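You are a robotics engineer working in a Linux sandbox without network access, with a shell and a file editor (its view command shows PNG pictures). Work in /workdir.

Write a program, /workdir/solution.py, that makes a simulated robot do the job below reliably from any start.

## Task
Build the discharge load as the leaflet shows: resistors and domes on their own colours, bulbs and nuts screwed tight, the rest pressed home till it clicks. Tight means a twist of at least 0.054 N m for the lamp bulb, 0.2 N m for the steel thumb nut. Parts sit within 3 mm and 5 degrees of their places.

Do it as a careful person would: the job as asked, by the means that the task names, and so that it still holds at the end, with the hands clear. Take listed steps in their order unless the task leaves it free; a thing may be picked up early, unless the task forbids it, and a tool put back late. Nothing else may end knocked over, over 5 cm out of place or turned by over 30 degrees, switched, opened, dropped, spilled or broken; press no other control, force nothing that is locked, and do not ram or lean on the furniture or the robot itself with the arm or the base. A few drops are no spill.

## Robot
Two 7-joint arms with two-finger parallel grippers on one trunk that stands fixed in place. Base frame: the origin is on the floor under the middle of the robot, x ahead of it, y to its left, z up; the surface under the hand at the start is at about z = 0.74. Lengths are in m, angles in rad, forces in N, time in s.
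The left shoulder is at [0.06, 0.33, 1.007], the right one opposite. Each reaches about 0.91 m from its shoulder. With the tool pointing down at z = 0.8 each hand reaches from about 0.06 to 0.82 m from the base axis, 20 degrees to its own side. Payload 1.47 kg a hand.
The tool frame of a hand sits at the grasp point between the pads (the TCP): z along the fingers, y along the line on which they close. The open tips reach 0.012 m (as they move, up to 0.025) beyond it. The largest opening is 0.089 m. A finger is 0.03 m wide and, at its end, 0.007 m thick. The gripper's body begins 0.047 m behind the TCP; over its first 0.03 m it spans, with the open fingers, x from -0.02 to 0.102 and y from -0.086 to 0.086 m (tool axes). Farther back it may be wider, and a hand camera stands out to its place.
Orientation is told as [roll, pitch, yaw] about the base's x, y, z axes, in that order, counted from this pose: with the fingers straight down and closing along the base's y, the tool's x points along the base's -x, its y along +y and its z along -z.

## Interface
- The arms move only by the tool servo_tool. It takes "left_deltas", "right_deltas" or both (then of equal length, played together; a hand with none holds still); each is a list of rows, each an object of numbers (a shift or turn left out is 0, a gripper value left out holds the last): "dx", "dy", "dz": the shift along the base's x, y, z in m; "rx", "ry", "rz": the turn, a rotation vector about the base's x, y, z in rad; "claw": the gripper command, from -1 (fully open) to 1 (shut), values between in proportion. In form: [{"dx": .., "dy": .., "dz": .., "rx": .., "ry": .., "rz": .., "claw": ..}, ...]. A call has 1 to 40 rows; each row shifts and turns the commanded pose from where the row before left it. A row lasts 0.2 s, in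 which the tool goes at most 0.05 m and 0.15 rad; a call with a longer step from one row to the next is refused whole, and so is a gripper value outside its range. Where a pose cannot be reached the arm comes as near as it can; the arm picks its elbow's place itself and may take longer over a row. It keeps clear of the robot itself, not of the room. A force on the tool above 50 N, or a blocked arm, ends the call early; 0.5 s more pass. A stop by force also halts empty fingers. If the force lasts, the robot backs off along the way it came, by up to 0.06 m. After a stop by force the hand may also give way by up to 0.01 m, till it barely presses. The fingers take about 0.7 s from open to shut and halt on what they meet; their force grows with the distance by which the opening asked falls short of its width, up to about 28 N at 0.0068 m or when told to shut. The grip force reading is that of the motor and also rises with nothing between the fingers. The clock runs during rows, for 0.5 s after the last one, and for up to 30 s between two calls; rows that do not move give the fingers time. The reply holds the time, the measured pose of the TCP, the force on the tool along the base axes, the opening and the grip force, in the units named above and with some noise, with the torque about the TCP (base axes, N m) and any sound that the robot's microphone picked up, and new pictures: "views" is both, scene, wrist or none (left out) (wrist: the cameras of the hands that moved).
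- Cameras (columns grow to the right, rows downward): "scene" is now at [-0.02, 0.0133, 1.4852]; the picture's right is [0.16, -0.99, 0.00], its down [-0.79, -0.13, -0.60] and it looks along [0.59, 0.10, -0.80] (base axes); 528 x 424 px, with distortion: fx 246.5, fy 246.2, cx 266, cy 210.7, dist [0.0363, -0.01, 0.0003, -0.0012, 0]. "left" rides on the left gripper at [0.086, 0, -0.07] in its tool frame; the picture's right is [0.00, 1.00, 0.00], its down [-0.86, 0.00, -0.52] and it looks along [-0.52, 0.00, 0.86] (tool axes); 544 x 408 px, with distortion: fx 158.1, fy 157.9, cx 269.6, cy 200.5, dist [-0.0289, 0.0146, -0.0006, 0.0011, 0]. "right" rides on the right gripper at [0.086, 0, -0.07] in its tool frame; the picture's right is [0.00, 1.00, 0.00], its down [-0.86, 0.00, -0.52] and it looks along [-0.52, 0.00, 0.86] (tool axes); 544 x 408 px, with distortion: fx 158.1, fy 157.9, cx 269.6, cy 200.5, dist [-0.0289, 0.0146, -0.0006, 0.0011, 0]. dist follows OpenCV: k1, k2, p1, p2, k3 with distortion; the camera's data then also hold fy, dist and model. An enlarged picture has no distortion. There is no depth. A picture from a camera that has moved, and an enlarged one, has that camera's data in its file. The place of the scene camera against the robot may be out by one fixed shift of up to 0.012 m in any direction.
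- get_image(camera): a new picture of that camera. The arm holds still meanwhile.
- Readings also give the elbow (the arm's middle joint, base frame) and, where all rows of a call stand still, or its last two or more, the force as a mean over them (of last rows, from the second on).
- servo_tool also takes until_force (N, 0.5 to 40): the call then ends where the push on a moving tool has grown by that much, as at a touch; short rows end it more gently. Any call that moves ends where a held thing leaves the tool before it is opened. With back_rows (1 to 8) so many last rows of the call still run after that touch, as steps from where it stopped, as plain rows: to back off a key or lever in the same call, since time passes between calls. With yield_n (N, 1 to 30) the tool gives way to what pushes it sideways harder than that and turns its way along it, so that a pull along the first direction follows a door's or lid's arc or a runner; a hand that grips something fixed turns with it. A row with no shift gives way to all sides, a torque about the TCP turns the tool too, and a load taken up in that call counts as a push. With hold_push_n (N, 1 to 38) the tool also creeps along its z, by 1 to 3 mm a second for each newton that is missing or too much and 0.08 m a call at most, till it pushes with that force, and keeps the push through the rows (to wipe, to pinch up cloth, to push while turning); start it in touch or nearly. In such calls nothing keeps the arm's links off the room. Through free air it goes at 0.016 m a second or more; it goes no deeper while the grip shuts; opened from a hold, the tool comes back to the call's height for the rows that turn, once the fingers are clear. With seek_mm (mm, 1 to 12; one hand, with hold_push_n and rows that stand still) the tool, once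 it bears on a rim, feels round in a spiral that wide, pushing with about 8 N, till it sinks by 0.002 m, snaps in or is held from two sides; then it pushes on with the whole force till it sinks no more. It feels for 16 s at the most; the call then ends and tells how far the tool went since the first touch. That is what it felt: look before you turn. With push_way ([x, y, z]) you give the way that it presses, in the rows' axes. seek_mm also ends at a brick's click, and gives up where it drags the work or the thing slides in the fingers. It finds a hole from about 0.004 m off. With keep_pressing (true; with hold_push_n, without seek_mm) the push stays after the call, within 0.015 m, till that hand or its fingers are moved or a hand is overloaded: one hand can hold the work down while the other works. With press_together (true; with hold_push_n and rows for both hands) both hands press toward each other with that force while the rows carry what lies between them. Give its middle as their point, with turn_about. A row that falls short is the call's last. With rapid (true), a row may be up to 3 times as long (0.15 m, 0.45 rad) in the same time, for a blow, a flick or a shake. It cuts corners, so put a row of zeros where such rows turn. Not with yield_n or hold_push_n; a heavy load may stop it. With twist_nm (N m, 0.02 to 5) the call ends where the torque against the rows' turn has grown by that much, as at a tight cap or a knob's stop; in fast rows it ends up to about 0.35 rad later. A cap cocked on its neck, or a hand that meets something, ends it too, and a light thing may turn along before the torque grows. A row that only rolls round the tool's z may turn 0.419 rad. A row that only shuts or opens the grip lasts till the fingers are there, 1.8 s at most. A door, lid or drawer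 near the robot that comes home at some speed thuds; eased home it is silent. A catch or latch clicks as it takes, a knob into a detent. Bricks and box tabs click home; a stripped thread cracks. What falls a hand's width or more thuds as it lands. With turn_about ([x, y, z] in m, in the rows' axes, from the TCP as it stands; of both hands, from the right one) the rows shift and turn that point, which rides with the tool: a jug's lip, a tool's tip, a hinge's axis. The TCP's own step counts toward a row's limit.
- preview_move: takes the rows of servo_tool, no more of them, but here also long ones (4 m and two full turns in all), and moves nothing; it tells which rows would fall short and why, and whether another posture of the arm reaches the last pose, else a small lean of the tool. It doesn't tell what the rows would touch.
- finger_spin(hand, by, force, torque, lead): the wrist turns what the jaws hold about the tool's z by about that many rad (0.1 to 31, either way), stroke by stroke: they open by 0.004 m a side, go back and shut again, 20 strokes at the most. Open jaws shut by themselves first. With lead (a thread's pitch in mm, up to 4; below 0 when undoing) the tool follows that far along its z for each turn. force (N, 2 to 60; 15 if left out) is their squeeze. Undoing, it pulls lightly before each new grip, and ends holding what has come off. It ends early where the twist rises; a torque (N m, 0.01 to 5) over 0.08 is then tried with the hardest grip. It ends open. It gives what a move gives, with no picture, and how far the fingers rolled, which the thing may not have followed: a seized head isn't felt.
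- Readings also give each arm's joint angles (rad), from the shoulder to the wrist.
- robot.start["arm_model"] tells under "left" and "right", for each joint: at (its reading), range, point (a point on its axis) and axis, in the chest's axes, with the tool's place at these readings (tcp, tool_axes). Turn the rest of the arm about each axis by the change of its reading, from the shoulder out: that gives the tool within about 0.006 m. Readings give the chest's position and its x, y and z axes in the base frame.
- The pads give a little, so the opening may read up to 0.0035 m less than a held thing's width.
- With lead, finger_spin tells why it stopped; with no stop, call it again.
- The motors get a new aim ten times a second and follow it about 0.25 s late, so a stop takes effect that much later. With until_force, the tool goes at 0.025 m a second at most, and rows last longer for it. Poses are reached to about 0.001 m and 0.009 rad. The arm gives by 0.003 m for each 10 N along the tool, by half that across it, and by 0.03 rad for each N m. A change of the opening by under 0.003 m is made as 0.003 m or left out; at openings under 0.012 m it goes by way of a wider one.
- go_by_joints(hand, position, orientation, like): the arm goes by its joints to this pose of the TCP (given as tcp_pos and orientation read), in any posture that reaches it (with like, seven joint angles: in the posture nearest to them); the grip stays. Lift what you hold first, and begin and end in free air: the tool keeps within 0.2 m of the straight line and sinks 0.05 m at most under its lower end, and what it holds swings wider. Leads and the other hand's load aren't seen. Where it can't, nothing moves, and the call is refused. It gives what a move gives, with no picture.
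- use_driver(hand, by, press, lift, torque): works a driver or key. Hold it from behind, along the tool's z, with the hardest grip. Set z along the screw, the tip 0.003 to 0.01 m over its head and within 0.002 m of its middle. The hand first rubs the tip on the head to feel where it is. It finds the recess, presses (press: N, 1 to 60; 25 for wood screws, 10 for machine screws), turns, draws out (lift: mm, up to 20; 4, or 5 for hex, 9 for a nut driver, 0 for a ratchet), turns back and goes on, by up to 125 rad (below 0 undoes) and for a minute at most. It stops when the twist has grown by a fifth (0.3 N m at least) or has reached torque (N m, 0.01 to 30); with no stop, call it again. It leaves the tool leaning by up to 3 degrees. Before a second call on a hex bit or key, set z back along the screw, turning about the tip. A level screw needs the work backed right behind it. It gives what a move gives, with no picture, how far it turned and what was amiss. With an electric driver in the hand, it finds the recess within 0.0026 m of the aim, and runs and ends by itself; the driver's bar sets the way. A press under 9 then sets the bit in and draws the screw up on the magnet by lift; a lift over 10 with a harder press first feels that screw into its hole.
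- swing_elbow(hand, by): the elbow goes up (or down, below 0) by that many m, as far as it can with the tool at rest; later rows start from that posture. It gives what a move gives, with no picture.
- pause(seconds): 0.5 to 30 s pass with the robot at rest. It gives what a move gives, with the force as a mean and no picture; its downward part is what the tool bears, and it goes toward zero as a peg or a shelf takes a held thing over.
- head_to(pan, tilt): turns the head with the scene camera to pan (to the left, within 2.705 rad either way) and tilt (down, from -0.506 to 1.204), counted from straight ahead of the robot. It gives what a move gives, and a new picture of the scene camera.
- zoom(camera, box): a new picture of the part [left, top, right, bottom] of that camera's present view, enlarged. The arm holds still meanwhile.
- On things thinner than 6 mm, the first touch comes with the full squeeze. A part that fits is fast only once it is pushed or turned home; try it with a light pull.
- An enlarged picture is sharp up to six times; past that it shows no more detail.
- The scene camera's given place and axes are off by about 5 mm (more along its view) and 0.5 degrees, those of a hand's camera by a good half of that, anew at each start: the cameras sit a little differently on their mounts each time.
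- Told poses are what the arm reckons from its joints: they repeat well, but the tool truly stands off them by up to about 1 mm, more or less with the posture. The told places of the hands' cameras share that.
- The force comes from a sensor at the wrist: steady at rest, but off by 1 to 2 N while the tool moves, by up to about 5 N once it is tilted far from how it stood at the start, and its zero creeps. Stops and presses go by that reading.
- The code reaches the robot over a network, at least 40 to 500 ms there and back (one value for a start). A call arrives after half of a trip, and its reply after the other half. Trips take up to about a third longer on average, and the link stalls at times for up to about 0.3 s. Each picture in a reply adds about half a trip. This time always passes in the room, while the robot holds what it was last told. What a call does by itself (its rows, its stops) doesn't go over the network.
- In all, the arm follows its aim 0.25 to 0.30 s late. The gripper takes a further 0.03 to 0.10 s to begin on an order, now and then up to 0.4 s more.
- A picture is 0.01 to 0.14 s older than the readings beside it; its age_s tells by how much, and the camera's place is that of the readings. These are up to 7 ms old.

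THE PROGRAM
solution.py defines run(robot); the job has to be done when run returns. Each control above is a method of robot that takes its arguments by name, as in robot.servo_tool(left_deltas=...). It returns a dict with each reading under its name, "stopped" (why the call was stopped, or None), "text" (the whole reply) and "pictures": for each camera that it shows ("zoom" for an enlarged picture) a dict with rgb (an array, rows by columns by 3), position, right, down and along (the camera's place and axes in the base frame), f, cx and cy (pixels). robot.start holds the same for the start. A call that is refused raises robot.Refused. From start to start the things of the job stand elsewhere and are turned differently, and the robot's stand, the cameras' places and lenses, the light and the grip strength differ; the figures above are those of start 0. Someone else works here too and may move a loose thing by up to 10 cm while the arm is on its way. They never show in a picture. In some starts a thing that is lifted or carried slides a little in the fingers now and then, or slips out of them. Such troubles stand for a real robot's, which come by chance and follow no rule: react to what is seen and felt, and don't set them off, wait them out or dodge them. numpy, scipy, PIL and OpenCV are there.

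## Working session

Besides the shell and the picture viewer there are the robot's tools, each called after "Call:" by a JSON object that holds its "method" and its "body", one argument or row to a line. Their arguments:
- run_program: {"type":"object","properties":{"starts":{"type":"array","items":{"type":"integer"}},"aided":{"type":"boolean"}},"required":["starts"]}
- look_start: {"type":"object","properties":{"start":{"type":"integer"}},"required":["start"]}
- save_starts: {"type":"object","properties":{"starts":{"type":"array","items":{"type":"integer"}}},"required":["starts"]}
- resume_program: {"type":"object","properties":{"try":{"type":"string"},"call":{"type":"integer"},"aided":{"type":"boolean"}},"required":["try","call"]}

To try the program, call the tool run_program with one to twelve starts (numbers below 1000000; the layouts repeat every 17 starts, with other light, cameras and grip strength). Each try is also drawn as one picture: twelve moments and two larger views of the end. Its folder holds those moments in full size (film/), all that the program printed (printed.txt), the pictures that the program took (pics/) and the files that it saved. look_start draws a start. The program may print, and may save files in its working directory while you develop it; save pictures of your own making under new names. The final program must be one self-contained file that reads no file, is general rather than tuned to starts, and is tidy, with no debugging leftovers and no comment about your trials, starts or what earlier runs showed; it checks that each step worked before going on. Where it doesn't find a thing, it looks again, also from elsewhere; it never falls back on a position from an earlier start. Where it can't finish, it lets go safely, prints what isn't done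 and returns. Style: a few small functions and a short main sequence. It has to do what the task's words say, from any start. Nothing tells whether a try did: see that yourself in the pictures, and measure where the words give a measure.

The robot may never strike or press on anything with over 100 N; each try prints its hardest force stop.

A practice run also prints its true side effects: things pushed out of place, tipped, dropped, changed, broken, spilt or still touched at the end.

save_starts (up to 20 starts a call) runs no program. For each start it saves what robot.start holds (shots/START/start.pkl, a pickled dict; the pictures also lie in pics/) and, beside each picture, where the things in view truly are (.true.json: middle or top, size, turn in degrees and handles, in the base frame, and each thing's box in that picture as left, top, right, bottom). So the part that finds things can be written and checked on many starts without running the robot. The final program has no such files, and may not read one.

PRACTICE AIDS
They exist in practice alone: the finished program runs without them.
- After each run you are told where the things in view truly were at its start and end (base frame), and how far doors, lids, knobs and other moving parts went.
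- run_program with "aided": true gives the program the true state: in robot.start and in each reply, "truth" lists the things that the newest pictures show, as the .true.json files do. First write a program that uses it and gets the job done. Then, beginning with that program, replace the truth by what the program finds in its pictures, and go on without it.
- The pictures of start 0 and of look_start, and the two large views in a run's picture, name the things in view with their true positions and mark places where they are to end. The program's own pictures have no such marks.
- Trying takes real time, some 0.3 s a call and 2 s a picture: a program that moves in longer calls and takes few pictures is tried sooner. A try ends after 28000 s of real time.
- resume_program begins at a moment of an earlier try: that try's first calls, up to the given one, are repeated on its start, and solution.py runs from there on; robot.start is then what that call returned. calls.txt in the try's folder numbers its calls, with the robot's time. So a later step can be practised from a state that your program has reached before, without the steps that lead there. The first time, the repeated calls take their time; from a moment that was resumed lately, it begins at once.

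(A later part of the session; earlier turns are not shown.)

```bash
cd /workdir && cat src/d_things.py src/e_view.py src/f_find.py src/g_terrain.py
```

```text
# ---------------------------------------------------------------- the things on the table

UPRIGHT, UPSIDE_DOWN, ON_STAND = np.eye(4), turn(Y * np.pi), shift(z=0.016)
ON_FACE, ON_SIDE = turn(Y * np.pi / 2), turn(X * np.pi / 2)
ROUND = 24


class Thing:
    """A thing with its pose (None while it is lost). It looks the same `fold` times in a turn about its axis."""

    def __init__(self, name, shape, fold=1, ways=(UPRIGHT,), axis=Z):
        self.name, self.shape, self.fold, self.ways, self.axis = name, shape, fold, ways, axis
        self.pose, self.fixed = None, False

    def resting(self, way):
        return shift(z=TABLE - np.min(self.shape.corners @ way[2, :3])) @ way

    def rests(self, step=10):
        """The different poses in which it may lie on the table, over the origin."""
        for way in self.ways:
            period = 180 if self.axis is Y else 360 / self.fold if abs(way[2, 2]) > 0.9 else 360
            yield from (swung(self.resting(way), yaw * DEG) for yaw in np.arange(0, period, step))

    def levelled(self, pose):
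        """The nearest pose in which it lies flat on the table."""
        up = pose[2, :3]
        if self.fold == ROUND:
            level = self.axis * np.sign(up @ self.axis) if abs(up @ self.axis) > 0.7 else up * (1 - self.axis)
        else:
            level = up * (np.abs(up) == np.abs(up).max())
        way = shift(*-pose[:3, 3]) @ pose @ turn(unit(np.cross(level, up)) * angle(level, up))
        return shift(*pose[:2, 3]) @ self.resting(way)

    def lookalikes(self, pose):
        """The poses that only a close look tells from this one: the relay's blades may lie either way."""
        return [pose, pose @ turn(Z * np.pi / 2)] if self.shape is RELAY else [pose]

    def alike(self, pose):
        """All the poses that cannot be told from this one; a round thing on its side gets one with a level axis."""
        if self.fold == ROUND and abs(pose[2, :3] @ self.axis) < 0.8:
            up, side = pose[2, :3], np.cross(self.axis, X)
            pose = pose @ turn(self.axis * np.arctan2(up @ side, up @ X))
        poses = [pose @ turn(self.axis * 2 * np.pi * k / self.fold) for k in range(self.fold)]
        return poses + [pose @ turn(Z * np.pi) for pose in poses if self.axis is Y]


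class Part(Thing):
    """A thing to be fitted: its seat on the board (mm), where it can be pinched, and its thread if it has one."""

    def __init__(self, name, seat, pinches, *looks, thread=None):
        super().__init__(name, *looks)
        self.seat, self.pinches, self.thread = shift(*np.multiply(seat, MM)), pinches, thread


Pinch = collections.namedtuple("Pinch", "frame width patch")
Thread = collections.namedtuple("Thread", "pitch torque")


def pinch(axis, width, size, height=0):
    """Jaws closing along an axis of a part, on two patches of this size around this height (mm)."""
    frame = shift(z=height * MM) @ turn(np.cross(Y, axis) * np.pi / 2)
    patch = [(u * size[0], 0, v * size[1]) for u in np.linspace(-0.5, 0.5, 15) for v in np.linspace(-0.5, 0.5, 15)]
    return Pinch(frame, width * MM, np.unique(patch, axis=0) * MM)


def leaflet_steps():
    """The parts, grouped into the leaflet's steps."""
    resistors = [Part(f"{colour} resistor", (x, 85.1, 39), [pinch(X, 17.8, (76, 0))],
                      cartridge(colour, 9, 100, 12.3), ROUND, [UPRIGHT], Y)
                 for colour, x in (("green", 34), ("brown", 0), ("blue", -34))]
    bulbs = [Part("bulb", (44, y, 53), [pinch(Y, 22, (0, 17), 9.5)], BULB, ROUND, [ON_FACE], thread=Thread(2.8, 0.075))
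             for y in (-42, -98)]
    fuses = [Part("fuse", (x, -62, 40.2), [pinch(X, 14.1, (48, 0)), pinch(Y, 51, (9, 9))], FUSE, ROUND, [UPRIGHT], Y)
             for x in (-19, -49)]
    relay = Part("relay", (44, -156, 43.5), [pinch(axis, 27.7, (26, 27), 6) for axis in (X, Y)], RELAY, 2, [ON_FACE, ON_SIDE])
    plugs = [Part("link plug", (x, -150, 43.2), [pinch(Y, 31.6, (11, 22), 8), pinch(X, 12.4, (30, 22), 8)],
                  PLUG, 2, [ON_FACE]) for x in (-12, -50)]
    domes = [Part(f"{colour} dome", (44, y, 57), [pinch(Y, 36.3, (0, 50))], dome(colour), ROUND, [UPRIGHT, ON_FACE])
             for colour, y in (("red", -42), ("green", -98))]
    cover = Part("fuse cover", (-34, -62, 38.3), [pinch(X, 57.2, (62, 30)), pinch(Y, 66, (54, 30))], COVER, 2)
    bridge = Part("fan bridge", (0, 85.1, 72.5), [pinch(X, 68, (60, 4), -3.4)], BRIDGE, 2, [ON_STAND])
    nuts = [Part("thumb nut", (0, y, 77.5), [pinch(Y, 24.6, (0, 12))], NUT, ROUND, thread=Thread(1.0, 0.3))
            for y in (13, 157.2)]
    fan = Part("fan", (0, 85.1, 83.5), [pinch(Y, 60, (52, 24))], FAN, 4)
    guard = Part("fan guard", (0, 85.1, 98), [pinch(Y, 59, (0, 9), 3)], GUARD, ROUND)
    return [resistors, bulbs + fuses, [relay, *plugs], [*domes, cover], [bridge], nuts, [fan], [guard]]


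# ---------------------------------------------------------------- pictures and edge fitting

MAT = np.float32([129, 150, 117])


def is_mat(rgb):
    red, green, blue = np.moveaxis(np.float32(rgb), -1, 0)
    return (green > 1.06 * red) & (green < 1.4 * red) & (green > 1.05 * blue) & (green > 40)


class View:
    """An undistorted picture with the pose of its camera."""

    def __init__(self, rgb, pose, focal, centre):
        self.rgb = cv2.GaussianBlur(np.float32(rgb), (0, 0), 0.8)
        self.pose, self.focal, self.centre = pose, focal, np.array(centre)
        self.size = np.array(self.rgb.shape[1::-1])
        red, green, blue = np.moveaxis(self.rgb * MAT[1] / MAT, 2, 0)
        self.tones = np.dstack([(red + green + blue) / 6, 1.5 * (red - green), blue - green])
        self.open = np.ones(self.rgb.shape[:2], np.uint8)
        self.screens = []

    @property
    def eye(self):
        return self.pose[:3, 3]

    def project(self, points):
        local = (points - self.eye) @ self.pose[:3, :3]
        return self.centre + self.focal * local[..., :2] / np.maximum(local[..., 2:], 1e-3)

    def on_level(self, pixels, height):
        """The points at this height that show at the pixels."""
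        rays = (np.asarray(pixels) - self.centre) / self.focal @ self.pose[:3, :2].T + self.pose[:3, 2]
        return self.eye + rays * (height - self.eye[2]) / np.minimum(rays[..., 2:], -1e-3)

    def covered(self, corners, border):
        """The pixels that a convex solid covers, with a border of this width."""
        polygon = cv2.convexHull(np.int32(self.project(corners)))
        inside = cv2.fillConvexPoly(np.zeros_like(self.open), polygon, 1)
        return cv2.polylines(inside, [polygon], True, 1, border).view(bool)

    def blank(self, corners, border):
        self.open[self.covered(corners, border)] = 0

    def holds(self, points):
        """Which points lie in the open part of the picture."""
        pixels = self.project(points)
        inside = np.all((pixels > 3) & (pixels < self.size - 4), axis=1)
        inside[inside] = self.open[tuple(np.int64(pixels[inside]).T[::-1])]
        return inside

    def frames(self, shape, pose):
        return self.holds(apply(pose, thinned(shape.faces[:, :3], 200))).mean() > 0.7

    def shows(self, points, own=None):
        """Which points lie in the picture and behind none of its screens (shapes with their poses)."""
        shown = self.holds(points)
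        for shape, pose in self.screens:
            if shape is not own and shown.any():
                back = inverse(pose)
                shown[shown] = ~shape.hides(apply(back, points[shown]), apply(back, self.eye))
        return shown

    def outline(self, shape, pose, most=3000):
        """The visible edge points in the shape's own frame, with the edges' normals in the picture."""
        edges = shape.outline(apply(inverse(pose), self.eye), most)
        edges = edges[self.shows(apply(pose, edges[:, :3]), shape)]
        way = self.project(apply(pose, edges[:, :3] + edges[:, 3:6] * 1e-4)) - self.project(apply(pose, edges[:, :3]))
        return edges[:, :3], unit(way)[:, ::-1] * (1, -1)

    def find_edges(self, pixels, normals, reach):
        """How far along each normal the nearest clear edge is, and how clear it is (0 to 1)."""
        steps = np.arange(-np.ceil(reach) - 2, np.ceil(reach) + 3)
        line = pixels[:, None] + steps[:, None] * normals[:, None]
        aside = normals[:, None, ::-1] * (1, -1)
        before, tones, after = (sample(self.tones, line + k * aside) for k in (-1.5, 0, 1.5))
        tones = (before + tones + after) / 3
        across = np.linalg.norm(tones[:, 2:] - tones[:, :-2], axis=2) / 2
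        lengthwise = np.linalg.norm(after - before, axis=2)[:, 2:-2] / 3
        low, middle, high = across[:, :-2], across[:, 1:-1], across[:, 2:]
        contrast = np.maximum(middle - 1.5 * lengthwise, 0) / (0.6 + 0.02 * tones[:, 2:-2, 0])
        clear = (middle >= low) * (middle > high) * contrast ** 2 / (1 + contrast ** 2)
        best = np.arange(len(pixels)), np.argmax(clear * contrast ** 0.3 / (1 + (steps[2:-2] / reach) ** 2), axis=1)
        between = (high - low)[best] / np.maximum(2 * (2 * middle - low - high)[best], 1e-6)
        return steps[2:-2][best[1]] + np.clip(between, -0.5, 0.5), clear[best]


def camera_pose(picture):
    pose = shift(*picture["position"])
    pose[:3, :3] = Rotation.from_matrix(np.transpose([picture[axis] for axis in ("right", "down", "along")])).as_matrix()
    return pose


def view_of(picture, pose):
    """The picture as a view, with its colours scaled so that the mat always looks the same."""
    rgb = picture["rgb"]
    mat = rgb[::4, ::4][is_mat(rgb[::4, ::4])]
    gain = MAT / np.percentile(mat, 70, axis=0) if len(mat) > 400 else 1
    return View(rgb * gain, pose, picture["f"], (picture["cx"], picture["cy"]))


def lens_of(picture):
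    return picture["f"], np.array([picture["cx"], picture["cy"]]), np.array(picture["rgb"].shape[1::-1])


def enlarged(robot, camera, lens, aim, correction):
    """A new, enlarged view. The aim gives its middle (right, down) and half its height, all at unit distance."""
    focal, centre, size = lens
    half = size / 2 * np.clip(2 * aim[2] * focal / size[1], 1 / 6, 0.9)
    middle = np.clip(centre + np.multiply(focal, aim[:2]), half + 1, size - half - 1)
    picture = robot.zoom(camera=camera, box=np.r_[middle - half, middle + half].tolist())["pictures"]["zoom"]
    return view_of(picture, camera_pose(picture) @ correction)


def sample(image, pixels):
    pixels = np.float32(pixels)
    return cv2.remap(image, pixels[..., 0], pixels[..., 1], cv2.INTER_LINEAR, borderMode=cv2.BORDER_REPLICATE)


def nudge(values):
    """The small motion given by three shifts and three turns."""
    return shift(*values[:3]) @ turn(values[3:6])


def fit_edges(sightings, spread, reaches=(4, 3, 2, 1.2, 0.8, 0.6)):
    """Find the values that lay outlines on the edges in the pictures.

    sightings(values) lists (view, shape, pose); spread is how far from zero each value may be; reaches is how far
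    edges are sought in each round, in mm. Returns the values and the share of each outline that lies on an edge.
    """
    spread = np.asarray(spread, float)
    values = np.zeros(len(spread))
    for reach in reaches:
        varied = [sightings((values + 1e-3 * step) * spread) for step in np.eye(len(spread))]
        slopes, gaps, weights, shares = [np.zeros((0, len(spread)))], [[]], [[]], []
        for k, (view, shape, pose) in enumerate(sightings(values * spread)):
            points, normals = view.outline(shape, pose)
            if len(points) < 8:
                shares.append(0.0)
                continue
            pixels = view.project(apply(pose, points))
            scale = view.focal * MM / np.linalg.norm(apply(pose, points.mean(0)) - view.eye)
            width = max(reach * scale, 2.0)
            gap, clear = view.find_edges(pixels, normals, width)
            moves = np.array([view.project(apply(other[k][2], points)) - pixels for other in varied])
            slopes.append(np.sum(moves * normals, 2).T * 1e3 / width)
            gaps.append(gap / width)
            weights.append(clear)
            shares.append(np.mean(clear * np.exp(-(gap / max(0.6 * scale, 1.2)) ** 2)))
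        slopes, gaps, weights = np.concatenate(slopes), np.concatenate(gaps), np.concatenate(weights)
        change = np.zeros(len(spread))
        for tolerance in (0.8, 0.5, 0.35, 0.35):
            trust = weights / (1 + ((gaps - slopes @ change) / tolerance) ** 2) ** 2
            change = np.linalg.solve(slopes.T * trust @ slopes + np.eye(len(spread)), slopes.T @ (trust * gaps) - values)
        values = values + change
    return values * spread, np.array(shares)


def fit_pose(views, shape, pose, spread, reaches):
    """The pose nearby that fits the views best, and the mean share of the outlines that lies on edges."""
    values, shares = fit_edges(lambda values: [(view, shape, nudged(pose, values)) for view in views], spread, reaches)
    return nudged(pose, values), shares.mean()


# ---------------------------------------------------------------- finding things by colour and outline

# For each colour: how it looks beside the mat, and the spread of log(red / green) and of log(blue / green).
PALETTE = {
    "mat": (MAT, 0.05, 0.08), "grey": ((170, 163, 145), 0.05, 0.06), "white": ((205, 194, 170), 0.05, 0.07),
    "steel": ((125, 122, 100), 0.09, 0.1), "black": ((20, 20, 16), 0.12, 0.12), "shade": ((45, 40, 33), 0.6, 0.4),
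    "red": ((164, 23, 11), 0.4, 0.2), "green": ((40, 112, 44), 0.3, 0.25), "brown": ((122, 66, 37), 0.17, 0.15),
    "blue": ((56, 84, 136), 0.17, 0.15), "sky": ((80, 125, 165), 0.1, 0.09), "yellow": ((205, 168, 18), 0.07, 0.45),
    "orange": ((223, 110, 22), 0.09, 0.25), "wood": ((170, 120, 65), 0.08, 0.15), "brass": ((160, 115, 30), 0.1, 0.35),
}
DIRECTIONS = 8


def overhead(views, low, high, pixel):
    """The pictures of one camera joined into one that looks straight down at a part of the table."""
    eye = views[0].eye
    xs, ys = np.meshgrid(np.arange(high[0], low[0], -pixel), np.arange(high[1], low[1], -pixel), indexing="ij")
    ground = np.dstack([xs, ys, np.full(xs.shape, TABLE)])
    total, weights = MAT * 1e-6, 1e-6
    for view in views:
        pixels = view.project(ground)
        weight = np.clip(np.minimum(pixels, view.size - 1 - pixels).min(2), 0, 30) * sample(view.open, pixels)
        total, weights = total + weight[..., None] * sample(view.rgb, pixels), weights + weight[..., None]
    joined = View(total / weights, shift(*eye) @ turn(Z * np.pi / 2) @ DOWN, (eye[2] - TABLE) / pixel,
                  (high - eye[:2])[::-1] / pixel)
    joined.open = np.uint8(weights[..., 0] > 1)
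    return joined


def colour_features(rgb):
    red, green, blue = np.log(np.moveaxis(np.float32(rgb), -1, 0) + 8)
    return red - green, blue - green, np.maximum(np.maximum(red, green), blue)


class Survey:
    """A view from above, sorted into edges and colours, in which things are rated and sought."""

    def __init__(self, view):
        self.view, self.pixel = view, (view.eye[2] - TABLE) / view.focal
        right, down = (cv2.Sobel(view.tones, cv2.CV_32F, k, 1 - k, scale=1 / 8) for k in (1, 0))
        slopes = np.float32([np.linalg.norm(right * np.cos(a) + down * np.sin(a), axis=2)
                             for a in np.float32(np.arange(DIRECTIONS) * np.pi / DIRECTIONS)])
        contrast = np.maximum(slopes - 1.5 * np.roll(slopes, DIRECTIONS // 2, 0), 0) / (0.6 + 0.02 * view.tones[..., 0])
        self.edges = np.array([cv2.dilate(c ** 2 / (1 + c ** 2), np.ones((3, 3))) for c in contrast])
        features, self.likeness = colour_features(view.rgb), {}
        for name, (rgb, red_spread, blue_spread) in PALETTE.items():
            red, blue, light = (seen - known for seen, known in zip(features, colour_features(rgb)))
            light = light / np.where((light < 0) | (name in ("steel", "black")), np.float32(0.6), np.float32(0.3))
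            self.likeness[name] = (1 + ((red / red_spread) ** 2 + (blue / blue_spread) ** 2 + light ** 2) / 8) ** -4
        self.explained = self.likeness["mat"] + 0.04

    def explain(self, shape, pose):
        """Discount the pixels that this thing accounts for."""
        for colour, hull in zip(shape.colours, shape.hulls):
            if colour:
                inside = self.view.covered(apply(pose, hull.points), 5)
                self.explained[inside] += 6 * self.likeness[colour][inside]

    def rate(self, shape, pose, reach=0.0, stride=1):
        """The best match (0 to 1) of the shape within reach of the pose, and the pose that gives it."""
        view = self.view
        points, normals = view.outline(shape, pose, 200)
        faces = shape.surface(apply(inverse(pose), view.eye), 200)
        faces = faces[view.shows(apply(pose, faces[:, :3]), shape)]
        if min(len(points), len(faces)) < 12:
            return 0.0, pose
        steps = np.arange(-(count := int(reach / self.pixel / stride)), count + 1) * stride
        moves = np.add.outer(steps * view.size[0], steps).reshape(-1, 1)

        def places(rows):
            return moves + np.int64(np.round(view.project(apply(pose, rows[:, :3])))) @ (1, view.size[0])

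        ways = np.int64(np.round(np.arctan2(normals[:, 1], normals[:, 0]) / np.pi * DIRECTIONS)) % DIRECTIONS
        edges = self.edges.take(places(points) + ways * self.explained.size, mode="clip").mean(1)
        colours, total, weights = np.array(shape.colours)[faces[:, -1].astype(int)], 0, 1e-6
        for colour in set(colours) - {None}:
            pixels = places(faces[colours == colour])
            likeness, weight = self.likeness[colour].take(pixels, mode="clip"), pixels.shape[1] ** 0.7
            total += weight * np.mean(likeness / (likeness + self.explained.take(pixels, mode="clip")), axis=1)
            weights += weight
        scores = total / weights * (0.1 + 0.9 * edges ** 2)
        down, right = divmod(scores.argmax(), len(steps))
        return scores.max(), shift(-steps[down] * self.pixel, -steps[right] * self.pixel) @ pose

    def seeds(self, colour, size, count):
        """The pixels around which most of this colour is not yet accounted for."""
        evidence = self.likeness[colour] / (self.likeness[colour] + self.explained) * self.view.open
        width = max(3, int(size / self.pixel / 3))
        density = cv2.blur(cv2.blur(evidence[::3, ::3] ** 2, (width, width)), (width // 2 + 1, width // 2 + 1))
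        for _ in range(count):
            _, peak, _, place = cv2.minMaxLoc(density)
            if peak > 0.12:
                cv2.circle(density, place, width, 0, -1)
                yield 3 * np.array(place)

    def settle(self, shape, pose):
        """The best match close to a rough pose, and the pose that gives it."""
        reach = 5 * MM + 0.06 * shape.radius
        pose = max((self.rate(shape, swung(pose, k * DEG), reach, 2) for k in (0, -2, 2, -4, 4, -6, 6)), key=first)[1]
        tilt = 0.002 / shape.radius
        fitted = fit_pose([self.view], shape, pose, (4 * MM, 4 * MM, 0, tilt, tilt, 6 * DEG), (4, 3, 2, 1))[0]
        return max(self.rate(shape, pose, MM), self.rate(shape, fitted), key=first)

    def seek(self, thing):
        """The best matches of the thing anywhere in the view, each with its pose."""
        shape, found = thing.shape, []
        for pixel in self.seeds(shape.colour, shape.girth, 6):
            rough = [self.rate(shape, shift(*self.view.on_level(pixel, rest[2, 3])[:2]) @ rest,
                               0.5 * shape.radius + 3 * MM, 2 + int(shape.radius / self.pixel / 50))
                     for rest in thing.rests()]
            found += [self.settle(shape, pose) for score, pose in sorted(rough, key=first)[-2:] if score > 0.08]
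        return found


# ---------------------------------------------------------------- what stands in the way

class Terrain:
    """The heights of the things on the table, on a grid of 1 mm."""

    LOW, CELLS = np.array([-0.1, -0.85]), np.array([1250, 1750])

    def __init__(self, things):
        self.heights, self.widened = np.full(self.CELLS, TABLE, np.float32), {}
        for thing in things:
            for hull in thing.shape.hulls:
                self.add(apply(thing.pose, hull.points), np.unique(hull.equations.round(7), axis=0) @ inverse(thing.pose))

    def cells(self, points):
        return np.clip(np.int64((points[..., :2] - self.LOW) / MM + 0.5), 0, self.CELLS - 1)

    def add(self, corners, planes):
        area = tuple(map(slice, self.cells(corners.min(0)), self.cells(corners.max(0)) + 1))
        inside = 0.5 * MM - (np.moveaxis(np.mgrid[area], 0, 2) * MM + self.LOW) @ planes[:, :2].T - planes[:, 3]
        upward = planes[:, 2] > -1e-6
        top = (inside[..., upward] / (planes[upward, 2] + 2e-6)).min(2)
        bottom = (inside[..., ~upward] / planes[~upward, 2]).max(2)
        self.heights[area] = np.maximum(self.heights[area], np.where(top > bottom, top, 0))

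    def under(self, points, margin):
        """The greatest height within this many mm of each point."""
        if margin not in self.widened:
            brush = cv2.getStructuringElement(cv2.MORPH_ELLIPSE if margin < 9 else cv2.MORPH_RECT, [2 * margin + 1] * 2)
            self.widened[margin] = cv2.dilate(self.heights, brush)
        return self.widened[margin].take(self.cells(points) @ (self.CELLS[1], 1))

    def clearance(self, points, margin):
        return points[..., 2] - self.under(points, margin)
```

```bash
cd /workdir && cat src/h_hand.py src/i_bench.py src/j_grasp.py src/k_pick.py
```

```text
# ---------------------------------------------------------------- one arm with its hand and camera

class Trouble(Exception):
    """A step did not go as it should."""


# Balls that cover the arm: the link that each rides on, and its place from the shoulder with all joints at zero.
LINKS = [2, 2, 2, 3, 3, 4, 4, 5, 5]
BALLS = np.array([(0, 0, 170), (52, 60, 293), (52, -60, 293), (-15, 0, 376), (-25, 0, 466), (-25, 0, 556), (-25, 0, 636),
                  (-101, 0, 626), (-101, 0, 686)]) * MM


class Hand:
    def __init__(self, robot, name):
        self.robot, self.name = robot, name
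        self.arm = Arm(robot.start["arm_model"][name], np.array(robot.start["chest position"]))
        self.aim = np.eye(4)
        self.note(robot.start)
        picture = robot.get_image(camera=name)["pictures"][name]
        self.lens, self.mount = lens_of(picture), inverse(self.pose) @ camera_pose(picture)
        self.correction = np.eye(4)
        self.load = self.hold = None

    def note(self, reply):
        position, orientation, self.posture, self.force, self.torque, self.width = (
            np.array(reply[f"{self.name}_{key}"], float)
            for key in ("tcp_pos", "orientation", "joint angles", "ft_force", "torque", "width"))
        self.pose = shift(*position) @ turn(Rotation.from_euler("xyz", orientation).as_rotvec()) @ DOWN
        if np.linalg.norm((self.aim - self.pose) * (0.1, 0.1, 0.1, 1)) > 3 * MM:
            self.aim = self.pose
        return reply

    def rest(self):
        return self.note(self.robot.pause(seconds=0.5))

    def play(self, rows, **options):
        return self.note(self.robot.servo_tool(**{f"{self.name}_deltas": rows}, **options))

    def glide(self, goal, step=0.02, **options):
        """Go straight to a pose."""
        move, swing = goal[:3, 3] - self.aim[:3, 3], turn_between(self.aim, goal)
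        self.aim = goal
        count = min(int(max(np.linalg.norm(move) / step, np.linalg.norm(swing) / 0.1)) + 1, 40)
        return self.play([dict(zip(("dx", "dy", "dz", "rx", "ry", "rz"), (np.r_[move, swing] / count).tolist()))] * count,
                         **options)

    def grip(self, width):
        return self.play([{"claw": float(np.clip(1 - 2 * width / WIDEST, -1, 1))}])

    def swing(self, posture):
        """Go to a posture by the joints, in stretches short enough to keep to the straight way between them."""
        count = int(np.abs(posture - self.posture)[:6].max() / 0.9) + 1
        for stop in np.linspace(self.posture, posture, count + 1)[1:]:
            pose = self.arm.frames([stop])[0, 6] @ self.arm.tool
            reply = self.note(self.robot.go_by_joints(
                hand=self.name, position=pose[:3, 3].tolist(), like=stop.tolist(),
                orientation=Rotation.from_matrix((pose @ DOWN)[:3, :3]).as_euler("xyz").tolist()))
            if reply["stopped"]:
                raise Trouble(reply["stopped"])
            self.aim = pose

    def balls(self, frames):
        links = frames[:, LINKS, :3]
        return np.einsum("pbij,bj->pbi", links[..., :3], BALLS + self.arm.shoulder) + links[..., 3]

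    def skin(self):
        """Points on the hand and on its load, in the tool's frame."""
        points = thinned(hand_shape(round(self.width / MM)).edges[:, :3], 400)
        return np.vstack([points, apply(self.hold, thinned(self.load.shape.edges[:, :3], 150))]) if self.load else points

    def look(self, point, radius):
        """An enlarged view of a point's surroundings, with the hand itself blanked out."""
        self.rest()
        x, y, depth = apply(inverse(self.pose @ self.mount @ self.correction), point)
        view = enlarged(self.robot, self.name, self.lens, np.array([x, y, radius]) / max(depth, 0.02), self.correction)
        for _, corners in hand_solids(self.width)[:9]:
            view.blank(apply(self.pose, corners * MM), 1 + int(view.focal * 0.012))
        return view


# ---------------------------------------------------------------- the workplace: what is where, and moving about in it

OUTWARD = turn(Z * np.pi) @ DOWN
PARKED = {"left": shift(0.3, 0.33, 1.25) @ OUTWARD, "right": shift(0.3, -0.4, 1.25) @ OUTWARD}
AREA = np.array([(0.2, -0.8), (1.05, 0.85)])
SURE, LIKELY = 0.5, 0.2


class Bench:
    def __init__(self, robot):
        self.robot, self.steps = robot, leaflet_steps()
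        self.hands = [Hand(robot, "left"), Hand(robot, "right")]
        self.board, self.leaflet = Thing("board", BOARD), Thing("leaflet", LEAFLET)
        self.parts = [part for step in self.steps for part in step]
        self.things = [self.board, self.leaflet, Thing("large rack", LARGE_RACK), Thing("small rack", SMALL_RACK, 2),
                       *self.parts, Thing("stand", STAND, 2)]
        self.mat, self.scene_correction = AREA, np.eye(4)

    def terrain(self, without=None):
        return Terrain([thing for thing in self.things if thing.pose is not None and thing is not without])

    def other(self, hand):
        return self.hands[hand is self.hands[0]]

    @property
    def wall(self):
        return self.mat[1, 1]

    # Moving

    def room(self, hand, postures, terrain, skin=None):
        """How far the arm (and the given points on its hand) keeps from each kind of obstacle, less a margin."""
        frames = hand.arm.frames(postures)
        balls, other = hand.balls(frames), self.other(hand)
        others = np.vstack([other.balls(other.arm.frames([other.posture]))[0], other.arm.shoulder,
                            apply(other.pose, [(0, 0, -0.02), (0.03, 0, -0.1)])])
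        tools = frames[:, 6] @ hand.arm.tool
        own = np.concatenate([balls, tools[:, None, :3, 3]], axis=1)
        room = [terrain.clearance(balls[:, 3:], 60) - 0.06, self.wall - 0.09 - balls[..., 1],
                np.linalg.norm(own[:, :, None] - others, axis=3).min(2) - 0.18, own[:, 5:, 0] - 0.12]
        if skin is not None:
            skin = skin @ tools[:, :3, :3].transpose(0, 2, 1) + tools[:, None, :3, 3]
            room += [terrain.clearance(skin, 20) - 0.025, self.wall - 0.03 - skin[..., 1]]
        return np.transpose([kind.min(1) for kind in room])

    def posture_for(self, hand, pose, terrain, near=None):
        """The easiest free posture for a pose, or the one closest to a given posture, and its cost."""
        postures = hand.arm.postures(pose, margin=0.1)
        if not len(postures):
            return np.inf, None
        slack = np.minimum(postures - hand.arm.limits[:, 0], hand.arm.limits[:, 1] - postures)
        costs = postures ** 2 @ (0.15, 0, 0.4, 0, 0.05, 0, 0.01) + np.exp(-slack / 0.2).sum(1) * 3
        costs += np.exp((0.7 - postures[:, 3]) / 0.25)
        if near is not None:
            costs = np.abs(postures - near).max(1)
        postures, costs = postures[np.argsort(costs)[:40]], np.sort(costs)[:40]
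        room = self.room(hand, postures, terrain).min(1)
        costs = np.where(room > 0, costs + 0.3 * np.exp(-np.abs(room) / 0.02), np.inf)
        return costs.min(), postures[costs.argmin()]

    def routes(self, hand, goal, terrain):
        """Free ways through joint space from the present posture to a goal, the most direct first."""
        skin, chance = hand.skin(), np.random.default_rng(0)
        least = np.minimum(self.room(hand, [hand.posture, goal], terrain, skin).min(0), 0) - MM
        for spread in np.linspace(0, 0.8, 400):
            shares = np.array([[0.4 * chance.random()], [1 - 0.4 * chance.random()]])
            detour = hand.posture + shares * (goal - hand.posture) + chance.normal(0, spread, 7)
            stops = [*np.clip(detour, *(hand.arm.limits + (0.1, -0.1)).T), goal] if spread else [goal]
            path = [np.linspace(a, b, int(np.abs(b - a).max() / 0.04) + 2) for a, b in zip([hand.posture, *stops], stops)]
            if np.all(self.room(hand, np.vstack(path), terrain, skin) > least):
                yield stops

    def clear_over(self, hand, pose, terrain):
        """The pose, raised until the hand and its load are well clear of everything."""
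        return shift(z=max(0, 0.035 - terrain.clearance(apply(pose, hand.skin()), 20).min())) @ pose

    def travel(self, hand, pose, near=None):
        """Rise into free air and go to a pose, or to the lowest one in free air over it."""
        terrain = self.terrain()
        if (risen := self.clear_over(hand, hand.pose, terrain))[2, 3] > hand.pose[2, 3] + 5 * MM:
            hand.glide(risen)
        cost, goal = self.posture_for(hand, self.clear_over(hand, pose, terrain), terrain, near)
        for _ in range(3 if cost < np.inf else 0):
            begun = hand.posture
            for stops in itertools.islice(self.routes(hand, goal, terrain), 5):
                try:
                    for stop in stops:
                        hand.swing(stop)
                    return
                except self.robot.Refused:
                    if hand.posture is not begun:
                        break
        raise Trouble(f"the {hand.name} arm has no free way")

    def park(self, hand):
        if np.linalg.norm(hand.pose - PARKED[hand.name]) > 0.05:
            self.travel(hand, PARKED[hand.name])

    # Looking

    def overview(self):
        """The whole mat from the head camera, joined from enlarged pictures, with both arms out of the way."""
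        for hand in self.hands:
            self.park(hand)
        lens = lens_of(self.robot.head_to(pan=0, tilt=0.9)["pictures"]["scene"])
        aims = [(x, -0.14, 0.22) for x in (-0.5, 0, 0.5)] + [(x, 0.23, 0.22) for x in (-0.72, -0.24, 0.24, 0.72)]
        return [enlarged(self.robot, "scene", lens, aim, self.scene_correction) for aim in aims]

    def find_fixtures(self, views):
        """The mat, whose left edge lies against the wall, and the board and the leaflet on it."""
        view = overhead(views, *AREA, 2 * MM)
        mat = cv2.morphologyEx(is_mat(view.rgb) * view.open, cv2.MORPH_OPEN, np.ones((7, 7)))
        columns, rows = (np.flatnonzero(mat.mean(axis) > 0.2) for axis in (0, 1))
        self.mat = view.on_level([(columns[-1], rows[-1] - 10), (columns[0], rows[0] + 8)], TABLE)[:, :2]
        silhouettes = View(np.where(mat[..., None], MAT, PALETTE["white"][0]), view.pose, view.focal, view.centre)
        for thing, seen in ((self.board, views), (self.leaflet, [silhouettes])):
            score, thing.pose = max(Survey(overhead(seen, *self.mat, 1.5 * MM)).seek(thing), key=first, default=(0, None))
            if score < LIKELY:
                raise Trouble(f"the {thing.name} is not to be seen")
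            thing.pose, thing.fixed, thing.score = thing.levelled(thing.pose), True, score

    def take_stock(self, views, low, high, pixel):
        """Bring up to date where the loose things in a part of the table are."""
        view = overhead(views, np.maximum(low, self.mat[0]), np.minimum(high, self.mat[1]), pixel)
        corners = apply(self.leaflet.pose, LEAFLET.edges[:, :3])
        view.blank(corners[corners[:, 2] < (TABLE + 3 * view.eye[2]) / 4], 5)
        view.screens = [(PLINTH, self.board.pose)]
        survey, doubtful = Survey(view), {}

        def accept(thing, pose, score):
            thing.pose, thing.score = pose, score
            survey.explain(thing.shape, pose)
            del doubtful[thing]

        for thing in self.things:
            if any(hand.load is thing for hand in self.hands):
                continue
            if thing.pose is None:
                doubtful[thing] = []
            elif not thing.fixed and view.frames(thing.shape, thing.pose):
                score, pose = survey.settle(thing.shape, thing.pose)
                if score > SURE:
                    thing.pose = pose
                else:
                    doubtful[thing], thing.pose = [(1.3, pose)], None
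            if thing.pose is not None:
                survey.explain(thing.shape, thing.pose)
        for thing in sorted(doubtful, key=lambda thing: -thing.shape.girth * thing.shape.radius):
            matches = survey.seek(thing)
            doubtful[thing] += [(1, pose) for score, pose in matches if score > LIKELY]
            score, pose = max(matches, key=first, default=(0, None))
            if score > SURE:
                accept(thing, pose, score)
        while doubtful:
            score, thing, pose = max(((favour * survey.rate(thing.shape, pose)[0], thing, pose) for thing, matches
                                      in doubtful.items() for favour, pose in matches), key=first, default=(0, 0, 0))
            if score < LIKELY:
                break
            accept(thing, pose, score)
        return view

    def sight_board(self, views):
        """Where the board seems to be in the views of one camera, as a view, points on the board and their pixels."""
        middle = self.board.pose[:2, 3]
        survey = Survey(overhead(views, middle - (0.2, 0.3), middle + (0.2, 0.3), MM))
        rough = survey.settle(BOARD, survey.rate(BOARD, self.board.pose, 0.05, 3)[1])[1]
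        view = views[0] if len(views) == 1 else survey.view
        pose, share = fit_pose([view], BOARD, rough, [5 * MM] * 3 + [DEG] * 3, (5, 4, 3, 2, 1.2, 0.8, 0.6))
        points = view.outline(BOARD, pose)[0]
        note('board seen', p6(pose), share)
        return [(views[0], points, views[0].project(apply(pose, points)))] if share > 0.35 else []

    def align(self, sightings, camera_spread, board_spread):
        """Move the board to where all sightings agree, and return the correction of the camera's pose."""
        def misses(values):
            board, correction = nudged(self.board.pose, values[:6] * board_spread), nudge(values[6:] * camera_spread)
            gaps = [view.project(apply(view.pose @ inverse(view.pose @ correction) @ board, points)) - pixels
                    for view, points, pixels in sightings]
            return np.r_[np.vstack(gaps).ravel() / 5, values]

        values = least_squares(misses, np.zeros(12)).x; res=misses(values).std()*5
        self.board.pose = nudged(self.board.pose, values[:6] * board_spread)
        note('aligned', p6(self.board.pose), p6(nudge(values[6:] * camera_spread)), res)
        return nudge(values[6:] * camera_spread)

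    def calibrate(self, hand):
        """Find how the hand's camera truly sits, from views of the board from several sides."""
        sightings = []
        middle = apply(self.board.pose, (-0.01, 0.07 * np.sign(hand.arm.shoulder[1]), 0.03))
        outward = np.arctan2(*(middle - hand.arm.shoulder)[1::-1])
        for yaw, lean in ((-120, -10), (-55, 20), (0, -10), (55, 20), (120, -10)):
            with contextlib.suppress(Trouble):
                self.travel(hand, shift(*middle) @ turn(Z * outward) @ turn(-Y * 0.2) @ turn(Z * yaw * DEG) @ OUTWARD
                            @ turn(Y * lean * DEG) @ shift(-0.06, 0, -0.13))
                sightings += self.sight_board([hand.look(middle, 0.15)])
        if len(sightings) < 2:
            raise Trouble(f"the {hand.name} hand does not see the board")
        hand.correction = hand.correction @ self.align(
            sightings, [4 * MM] * 3 + [0.5 * DEG] * 3, (0.03, 0.03, 0.5 * MM, 0.1 * DEG, 0.1 * DEG, 2 * DEG))
        self.park(hand)

    def get_ready(self):
        views = self.overview()
        self.find_fixtures(views)
        for hand in self.hands:
            self.calibrate(hand)
        self.scene_correction = self.align(self.sight_board(views), [8 * MM] * 3 + [0.6 * DEG] * 3, np.zeros(6))
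        views, board = self.overview(), self.board.pose
        self.find_fixtures(views)
        self.board.pose = board
        self.take_stock(views, *self.mat, MM)


# ---------------------------------------------------------------- choosing a grasp

GAP = 3 * MM
TIPS = np.array([(x, 0, z) for x in range(-32, 33, 4) for z in np.arange(-24, 26, 1.5)]) * MM
Stance = collections.namedtuple("Stance", "part tool posture")
Plan = collections.namedtuple("Plan", "cost hand pinch pick place to_seat", defaults=[True])
NO_PLAN = Plan(30, None, None, None, None)


@functools.cache
def jaws(width):
    """Points on the hand, both shut on this width and opened a little, counted from the middle of the shut tips."""
    shapes = [hand_shape(round(opening / MM)) for opening in (width, width + 2 * GAP)]
    return np.vstack([rows[:, :3] for shape in shapes for rows in (shape.edges, shape.faces)]) - Z * tip_reach(width)


def styles(part, pinch, axial):
    """The tool's directions in the part's frame, each with the places for the tips and how poorly they hold."""
    tilts = np.arange(-180, 180, 7.5) * DEG
    if part.axis is Y or axial:
        tilts = tilts[np.abs(tilts) < (0.01 if pinch.frame[1, 1] > 0.9 else 1.3)]
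    for tilt in tilts:
        frame = pinch.frame @ turn(Y * tilt) @ DOWN
        patch = apply(pinch.frame, pinch.patch)
        on_pad = apply(inverse(frame), patch) - TIPS[:, None]
        inset = np.minimum(0.015 - np.abs(on_pad[..., 0]), 0.02 - np.abs(on_pad[..., 2] + 0.02))
        usable = (inset.max(1) > 2.5 * MM) & (TIPS[:, 2] - apply(inverse(frame), part.shape.corners)[:, 2].min() < 0.052)
        usable &= (TIPS[:, 0] == 0) | (not axial)
        if usable.any():
            held = (inset[usable] > MM) / np.sum(inset[usable] > MM, axis=1, keepdims=True)
            middle = held @ patch
            spread = np.sqrt(np.abs(held @ patch ** 2 - middle ** 2).sum(1))
            yield frame, TIPS[usable], ((4 * MM / inset[usable].max(1)) ** 2 + (3.5 * MM / (spread + MM)) ** 2
                                        + middle ** 2 @ (1, 1, 0.1) / 0.01 ** 2)


def slant_cost(frame):
    """Hands that point down and close level are best; those that lean too far are ruled out."""
    slant, skew = angle(frame[:3, 2], -Z), abs(frame[2, 1])
    return (slant / (45 * DEG)) ** 2 + 4 * skew ** 2 if slant < 70 * DEG and skew < 0.6 else np.inf


def crowding(bench, terrain, width, frame, tips):
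    """The cost of how near the hand comes to other things, for each place of the tips."""
    points, moves = apply(frame, jaws(width)), tips @ frame[:3, :3].T
    to_wall = bench.wall - points[:, 1].max() - moves[:, 1]
    costs = np.where(to_wall > 8 * MM, np.exp(-np.abs(to_wall) / 0.02), np.inf)
    near = points[terrain.clearance(points, 40) + moves[:, 2].min() < 6 * MM] + moves[:, None]
    for margin, cost in ((0, np.inf), (1, 3), (2, 1), (5, 0.5)):
        clearance = terrain.clearance(near, margin).min(1, initial=1)
        costs += np.where(clearance < MM, cost, 0.5 * np.exp(-np.abs(clearance) / MM))
    return costs


def stances(bench, hand, terrain, width, grasp, tips, poses, allowance):
    """For each place of the tips, the cost of the best of the part's poses, and that pose with the arm's posture."""
    costs, chosen = np.full(len(tips), np.inf), np.full(len(tips), None)
    for pose in sorted(poses, key=lambda pose: slant_cost(pose @ grasp)):
        frame = pose @ grasp
        if slant_cost(frame) < min(allowance, costs.min() + 0.5):
            cost, posture = bench.posture_for(hand, frame @ shift(z=0.01 - tip_reach(width)), terrain)
            if (cost := cost + slant_cost(frame)) < min(allowance, costs.min() + 0.5):
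                cost = cost + crowding(bench, terrain, width, frame, tips)
                for k in np.flatnonzero(cost < costs):
                    costs[k], chosen[k] = cost[k], Stance(pose, frame @ shift(*tips[k] - Z * tip_reach(width)), posture)
    return costs, chosen


def plan_move(bench, hands, part, sources, targets, axial=False):
    """The best way to take the part from one of the sources to one of the targets in a single grasp."""
    terrain, best, options = bench.terrain(without=part), NO_PLAN, []
    for pinch in part.pinches:
        for grasp, tips, costs in styles(part, pinch, axial):
            slants = [min(slant_cost(pose @ grasp) for pose in poses) for poses in (sources, targets)]
            options.append((costs.min() + sum(slants), slants[1], pinch, grasp, tips, costs))
    for (least, slant, pinch, grasp, tips, costs), hand in itertools.product(sorted(options, key=first), hands):
        if least + 0.3 < best.cost:
            at_source, picks = stances(bench, hand, terrain, pinch.width, grasp, tips, sources, best.cost - costs.min() - slant)
            costs = costs + at_source
            at_target, places = stances(bench, hand, terrain, pinch.width, grasp, tips, targets, best.cost - costs.min())
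            costs = costs + at_target
            best = min(best, Plan(costs.min(), hand, pinch, picks[costs.argmin()], places[costs.argmin()]), key=first)
    return best


def free_spot(bench, part):
    """The place nearest to the robot's middle with plenty of room for the part and for the fingers around it."""
    spots = np.array([(x, y) for x in np.arange(0.3, 0.6, 0.01) for y in np.arange(-0.4, 0.36, 0.01)])
    terrain = bench.terrain(without=part)
    cramped = sum(terrain.under(spots, int(part.shape.radius / MM) + margin) > TABLE + MM for margin in (15, 30, 50))
    return spots[np.argmin(np.linalg.norm(spots - (0.39, 0), axis=1) + 0.15 * cramped)]


def choose_plan(bench, part, hands):
    """Straight to the part's seat if a good grasp allows that, else by way of a free spot on the table."""
    here, seat = part.alike(part.pose), part.alike(bench.board.pose @ part.seat)
    plan = plan_move(bench, hands, part, here, seat, part.shape is NUT)
    if plan.cost > 5:
        spot = shift(*free_spot(bench, part))
        stages = [pose for rest in part.rests(30) for pose in part.alike(part.levelled(spot @ rest))]
        onward = plan_move(bench, bench.hands, part, stages, seat, part.shape is NUT)
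        if plan.cost > onward.cost + 1.5:
            fetch = plan_move(bench, hands, part, here, part.alike(onward.pick.part))
            if fetch.cost > 6:
                fetch = min(fetch, plan_move(bench, hands, part, here, stages), key=first)
            plan = min(plan, fetch._replace(cost=fetch.cost + 1.5, to_seat=False), key=first)
    note('plan', part.name, desc(plan))
    if plan.hand is None:
        raise Trouble("no grasp reaches it")
    return plan


# ---------------------------------------------------------------- picking a part up

FINE = (3, 2, 1.2, 0.8, 0.6)


def crossing(eyes, points):
    """The place nearest to all the lines from the eyes through the points, and how far they miss it."""
    across = np.array([np.eye(3) - np.outer(way, way) for way in unit(np.subtract(points, eyes))])
    place = np.linalg.solve(across.sum(0) + 1e-3 * np.eye(3), np.einsum("kij,kj->i", across, points) + 1e-3 * points[-1])
    return place, np.linalg.norm(np.einsum("kij,kj->ki", across, points - place), axis=1).max()


def refine(part, views):
    """Fit the part's pose to close views: flat on the mat, unless it clearly fits better raised or tilted."""
    fits = []
    for guess in part.lookalikes(part.pose):
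        pose, share = fit_pose(views, part.shape, part.levelled(guess), (3 * MM, 3 * MM, MM, DEG, DEG, 6 * DEG), FINE)
        fits.append((share + 0.04, pose))
        for tilt in [(0, 0)] if share > 0.65 else itertools.product((0, -0.3, 0.3), repeat=2):
            rough = nudged(guess, (0, 0, 0, *tilt, 0))
            fits.append(fit_pose(views, part.shape, rough, [4 * MM] * 3 + [15 * DEG] * 3, (4, 3, *FINE))[::-1])
    share, part.pose = max(fits, key=first)
    note('refined', part.name, p6(part.pose), np.array([f[0] for f in fits]).round(2)); show(views, [(part.shape, part.pose)])
    return share


def observe(bench, hand, part):
    """Take stock around a part from where the hand is. Returns a close view of it and where it seems to be."""
    middle = part.pose[:3, 3]
    bench.take_stock([hand.look(middle, 0.14)], middle[:2] - 0.2, middle[:2] + 0.2, 0.7 * MM)
    if part.pose is None:
        raise Trouble("it is no longer where it was")
    return hand.look(part.pose[:3, 3], part.shape.radius + 0.015), part.pose[:3, 3]


def close_in(bench, part, choose):
    """Bring a hand over the part, looking on the way. choose(hands) makes the plan, which is returned."""
    plan, looks = choose(bench.hands), []
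    hand = plan.hand
    bench.park(bench.other(hand))
    hand.grip(max(0.07, plan.pinch.width + 2 * GAP))
    for _ in range(6):
        inward = unit((hand.arm.shoulder - plan.pick.tool[:3, 3]) * (1, 1, 0))
        bench.travel(hand, plan.pick.tool if looks else shift(*0.07 * inward + 0.1 * Z) @ plan.pick.tool, plan.pick.posture)
        looks = [*looks[:1], observe(bench, hand, part)]
        views, places = zip(*looks)
        place, miss = crossing([view.eye for view in views], places)
        note('crossing', place, miss)
        if miss > 3 * MM or abs(place[2] - part.pose[2, 3] - 0.015) > 0.035:
            looks = []
        elif len(looks) > 1:
            part.pose = shift(*place - part.pose[:3, 3]) @ part.pose
            if refine(part, views) < 0.25:
                part.pose = None
                raise Trouble("it does not look like that part")
        plan = choose([hand])
        if len(looks) > 1 and np.linalg.norm(turn_between(hand.pose, plan.pick.tool)) < 0.3:
            return plan
    raise Trouble("it does not keep still")


def pick(bench, part, choose):
    plan = close_in(bench, part, choose)
    hand, tool = plan.hand, plan.pick.tool
    hand.grip(plan.pinch.width + 2 * GAP)
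    hand.glide(shift(z=-0.025) @ bench.clear_over(hand, tool, bench.terrain()), until_force=8)
    hand.glide(tool, 0.005, until_force=6)
    note('at grasp', p6(inverse(tool) @ hand.pose), hand.posture, plan.pick.posture)
    if hand.pose[2, 3] > tool[2, 3] + 3 * MM:
        raise Trouble("the fingers met something on the way down")
    hand.grip(0)
    hand.load, hand.hold, part.pose = part, inverse(hand.pose) @ plan.pick.part, None
    hand.hold[1, 3] = (inverse(tool) @ plan.pick.part)[1, 3]
    hand.glide(bench.clear_over(hand, hand.pose, bench.terrain()), 0.01)
    note('width', hand.width, plan.pinch.width)
    if abs(hand.width + MM - plan.pinch.width) > 4 * MM:
        raise Trouble("the fingers did not get hold of it")
    return plan
```

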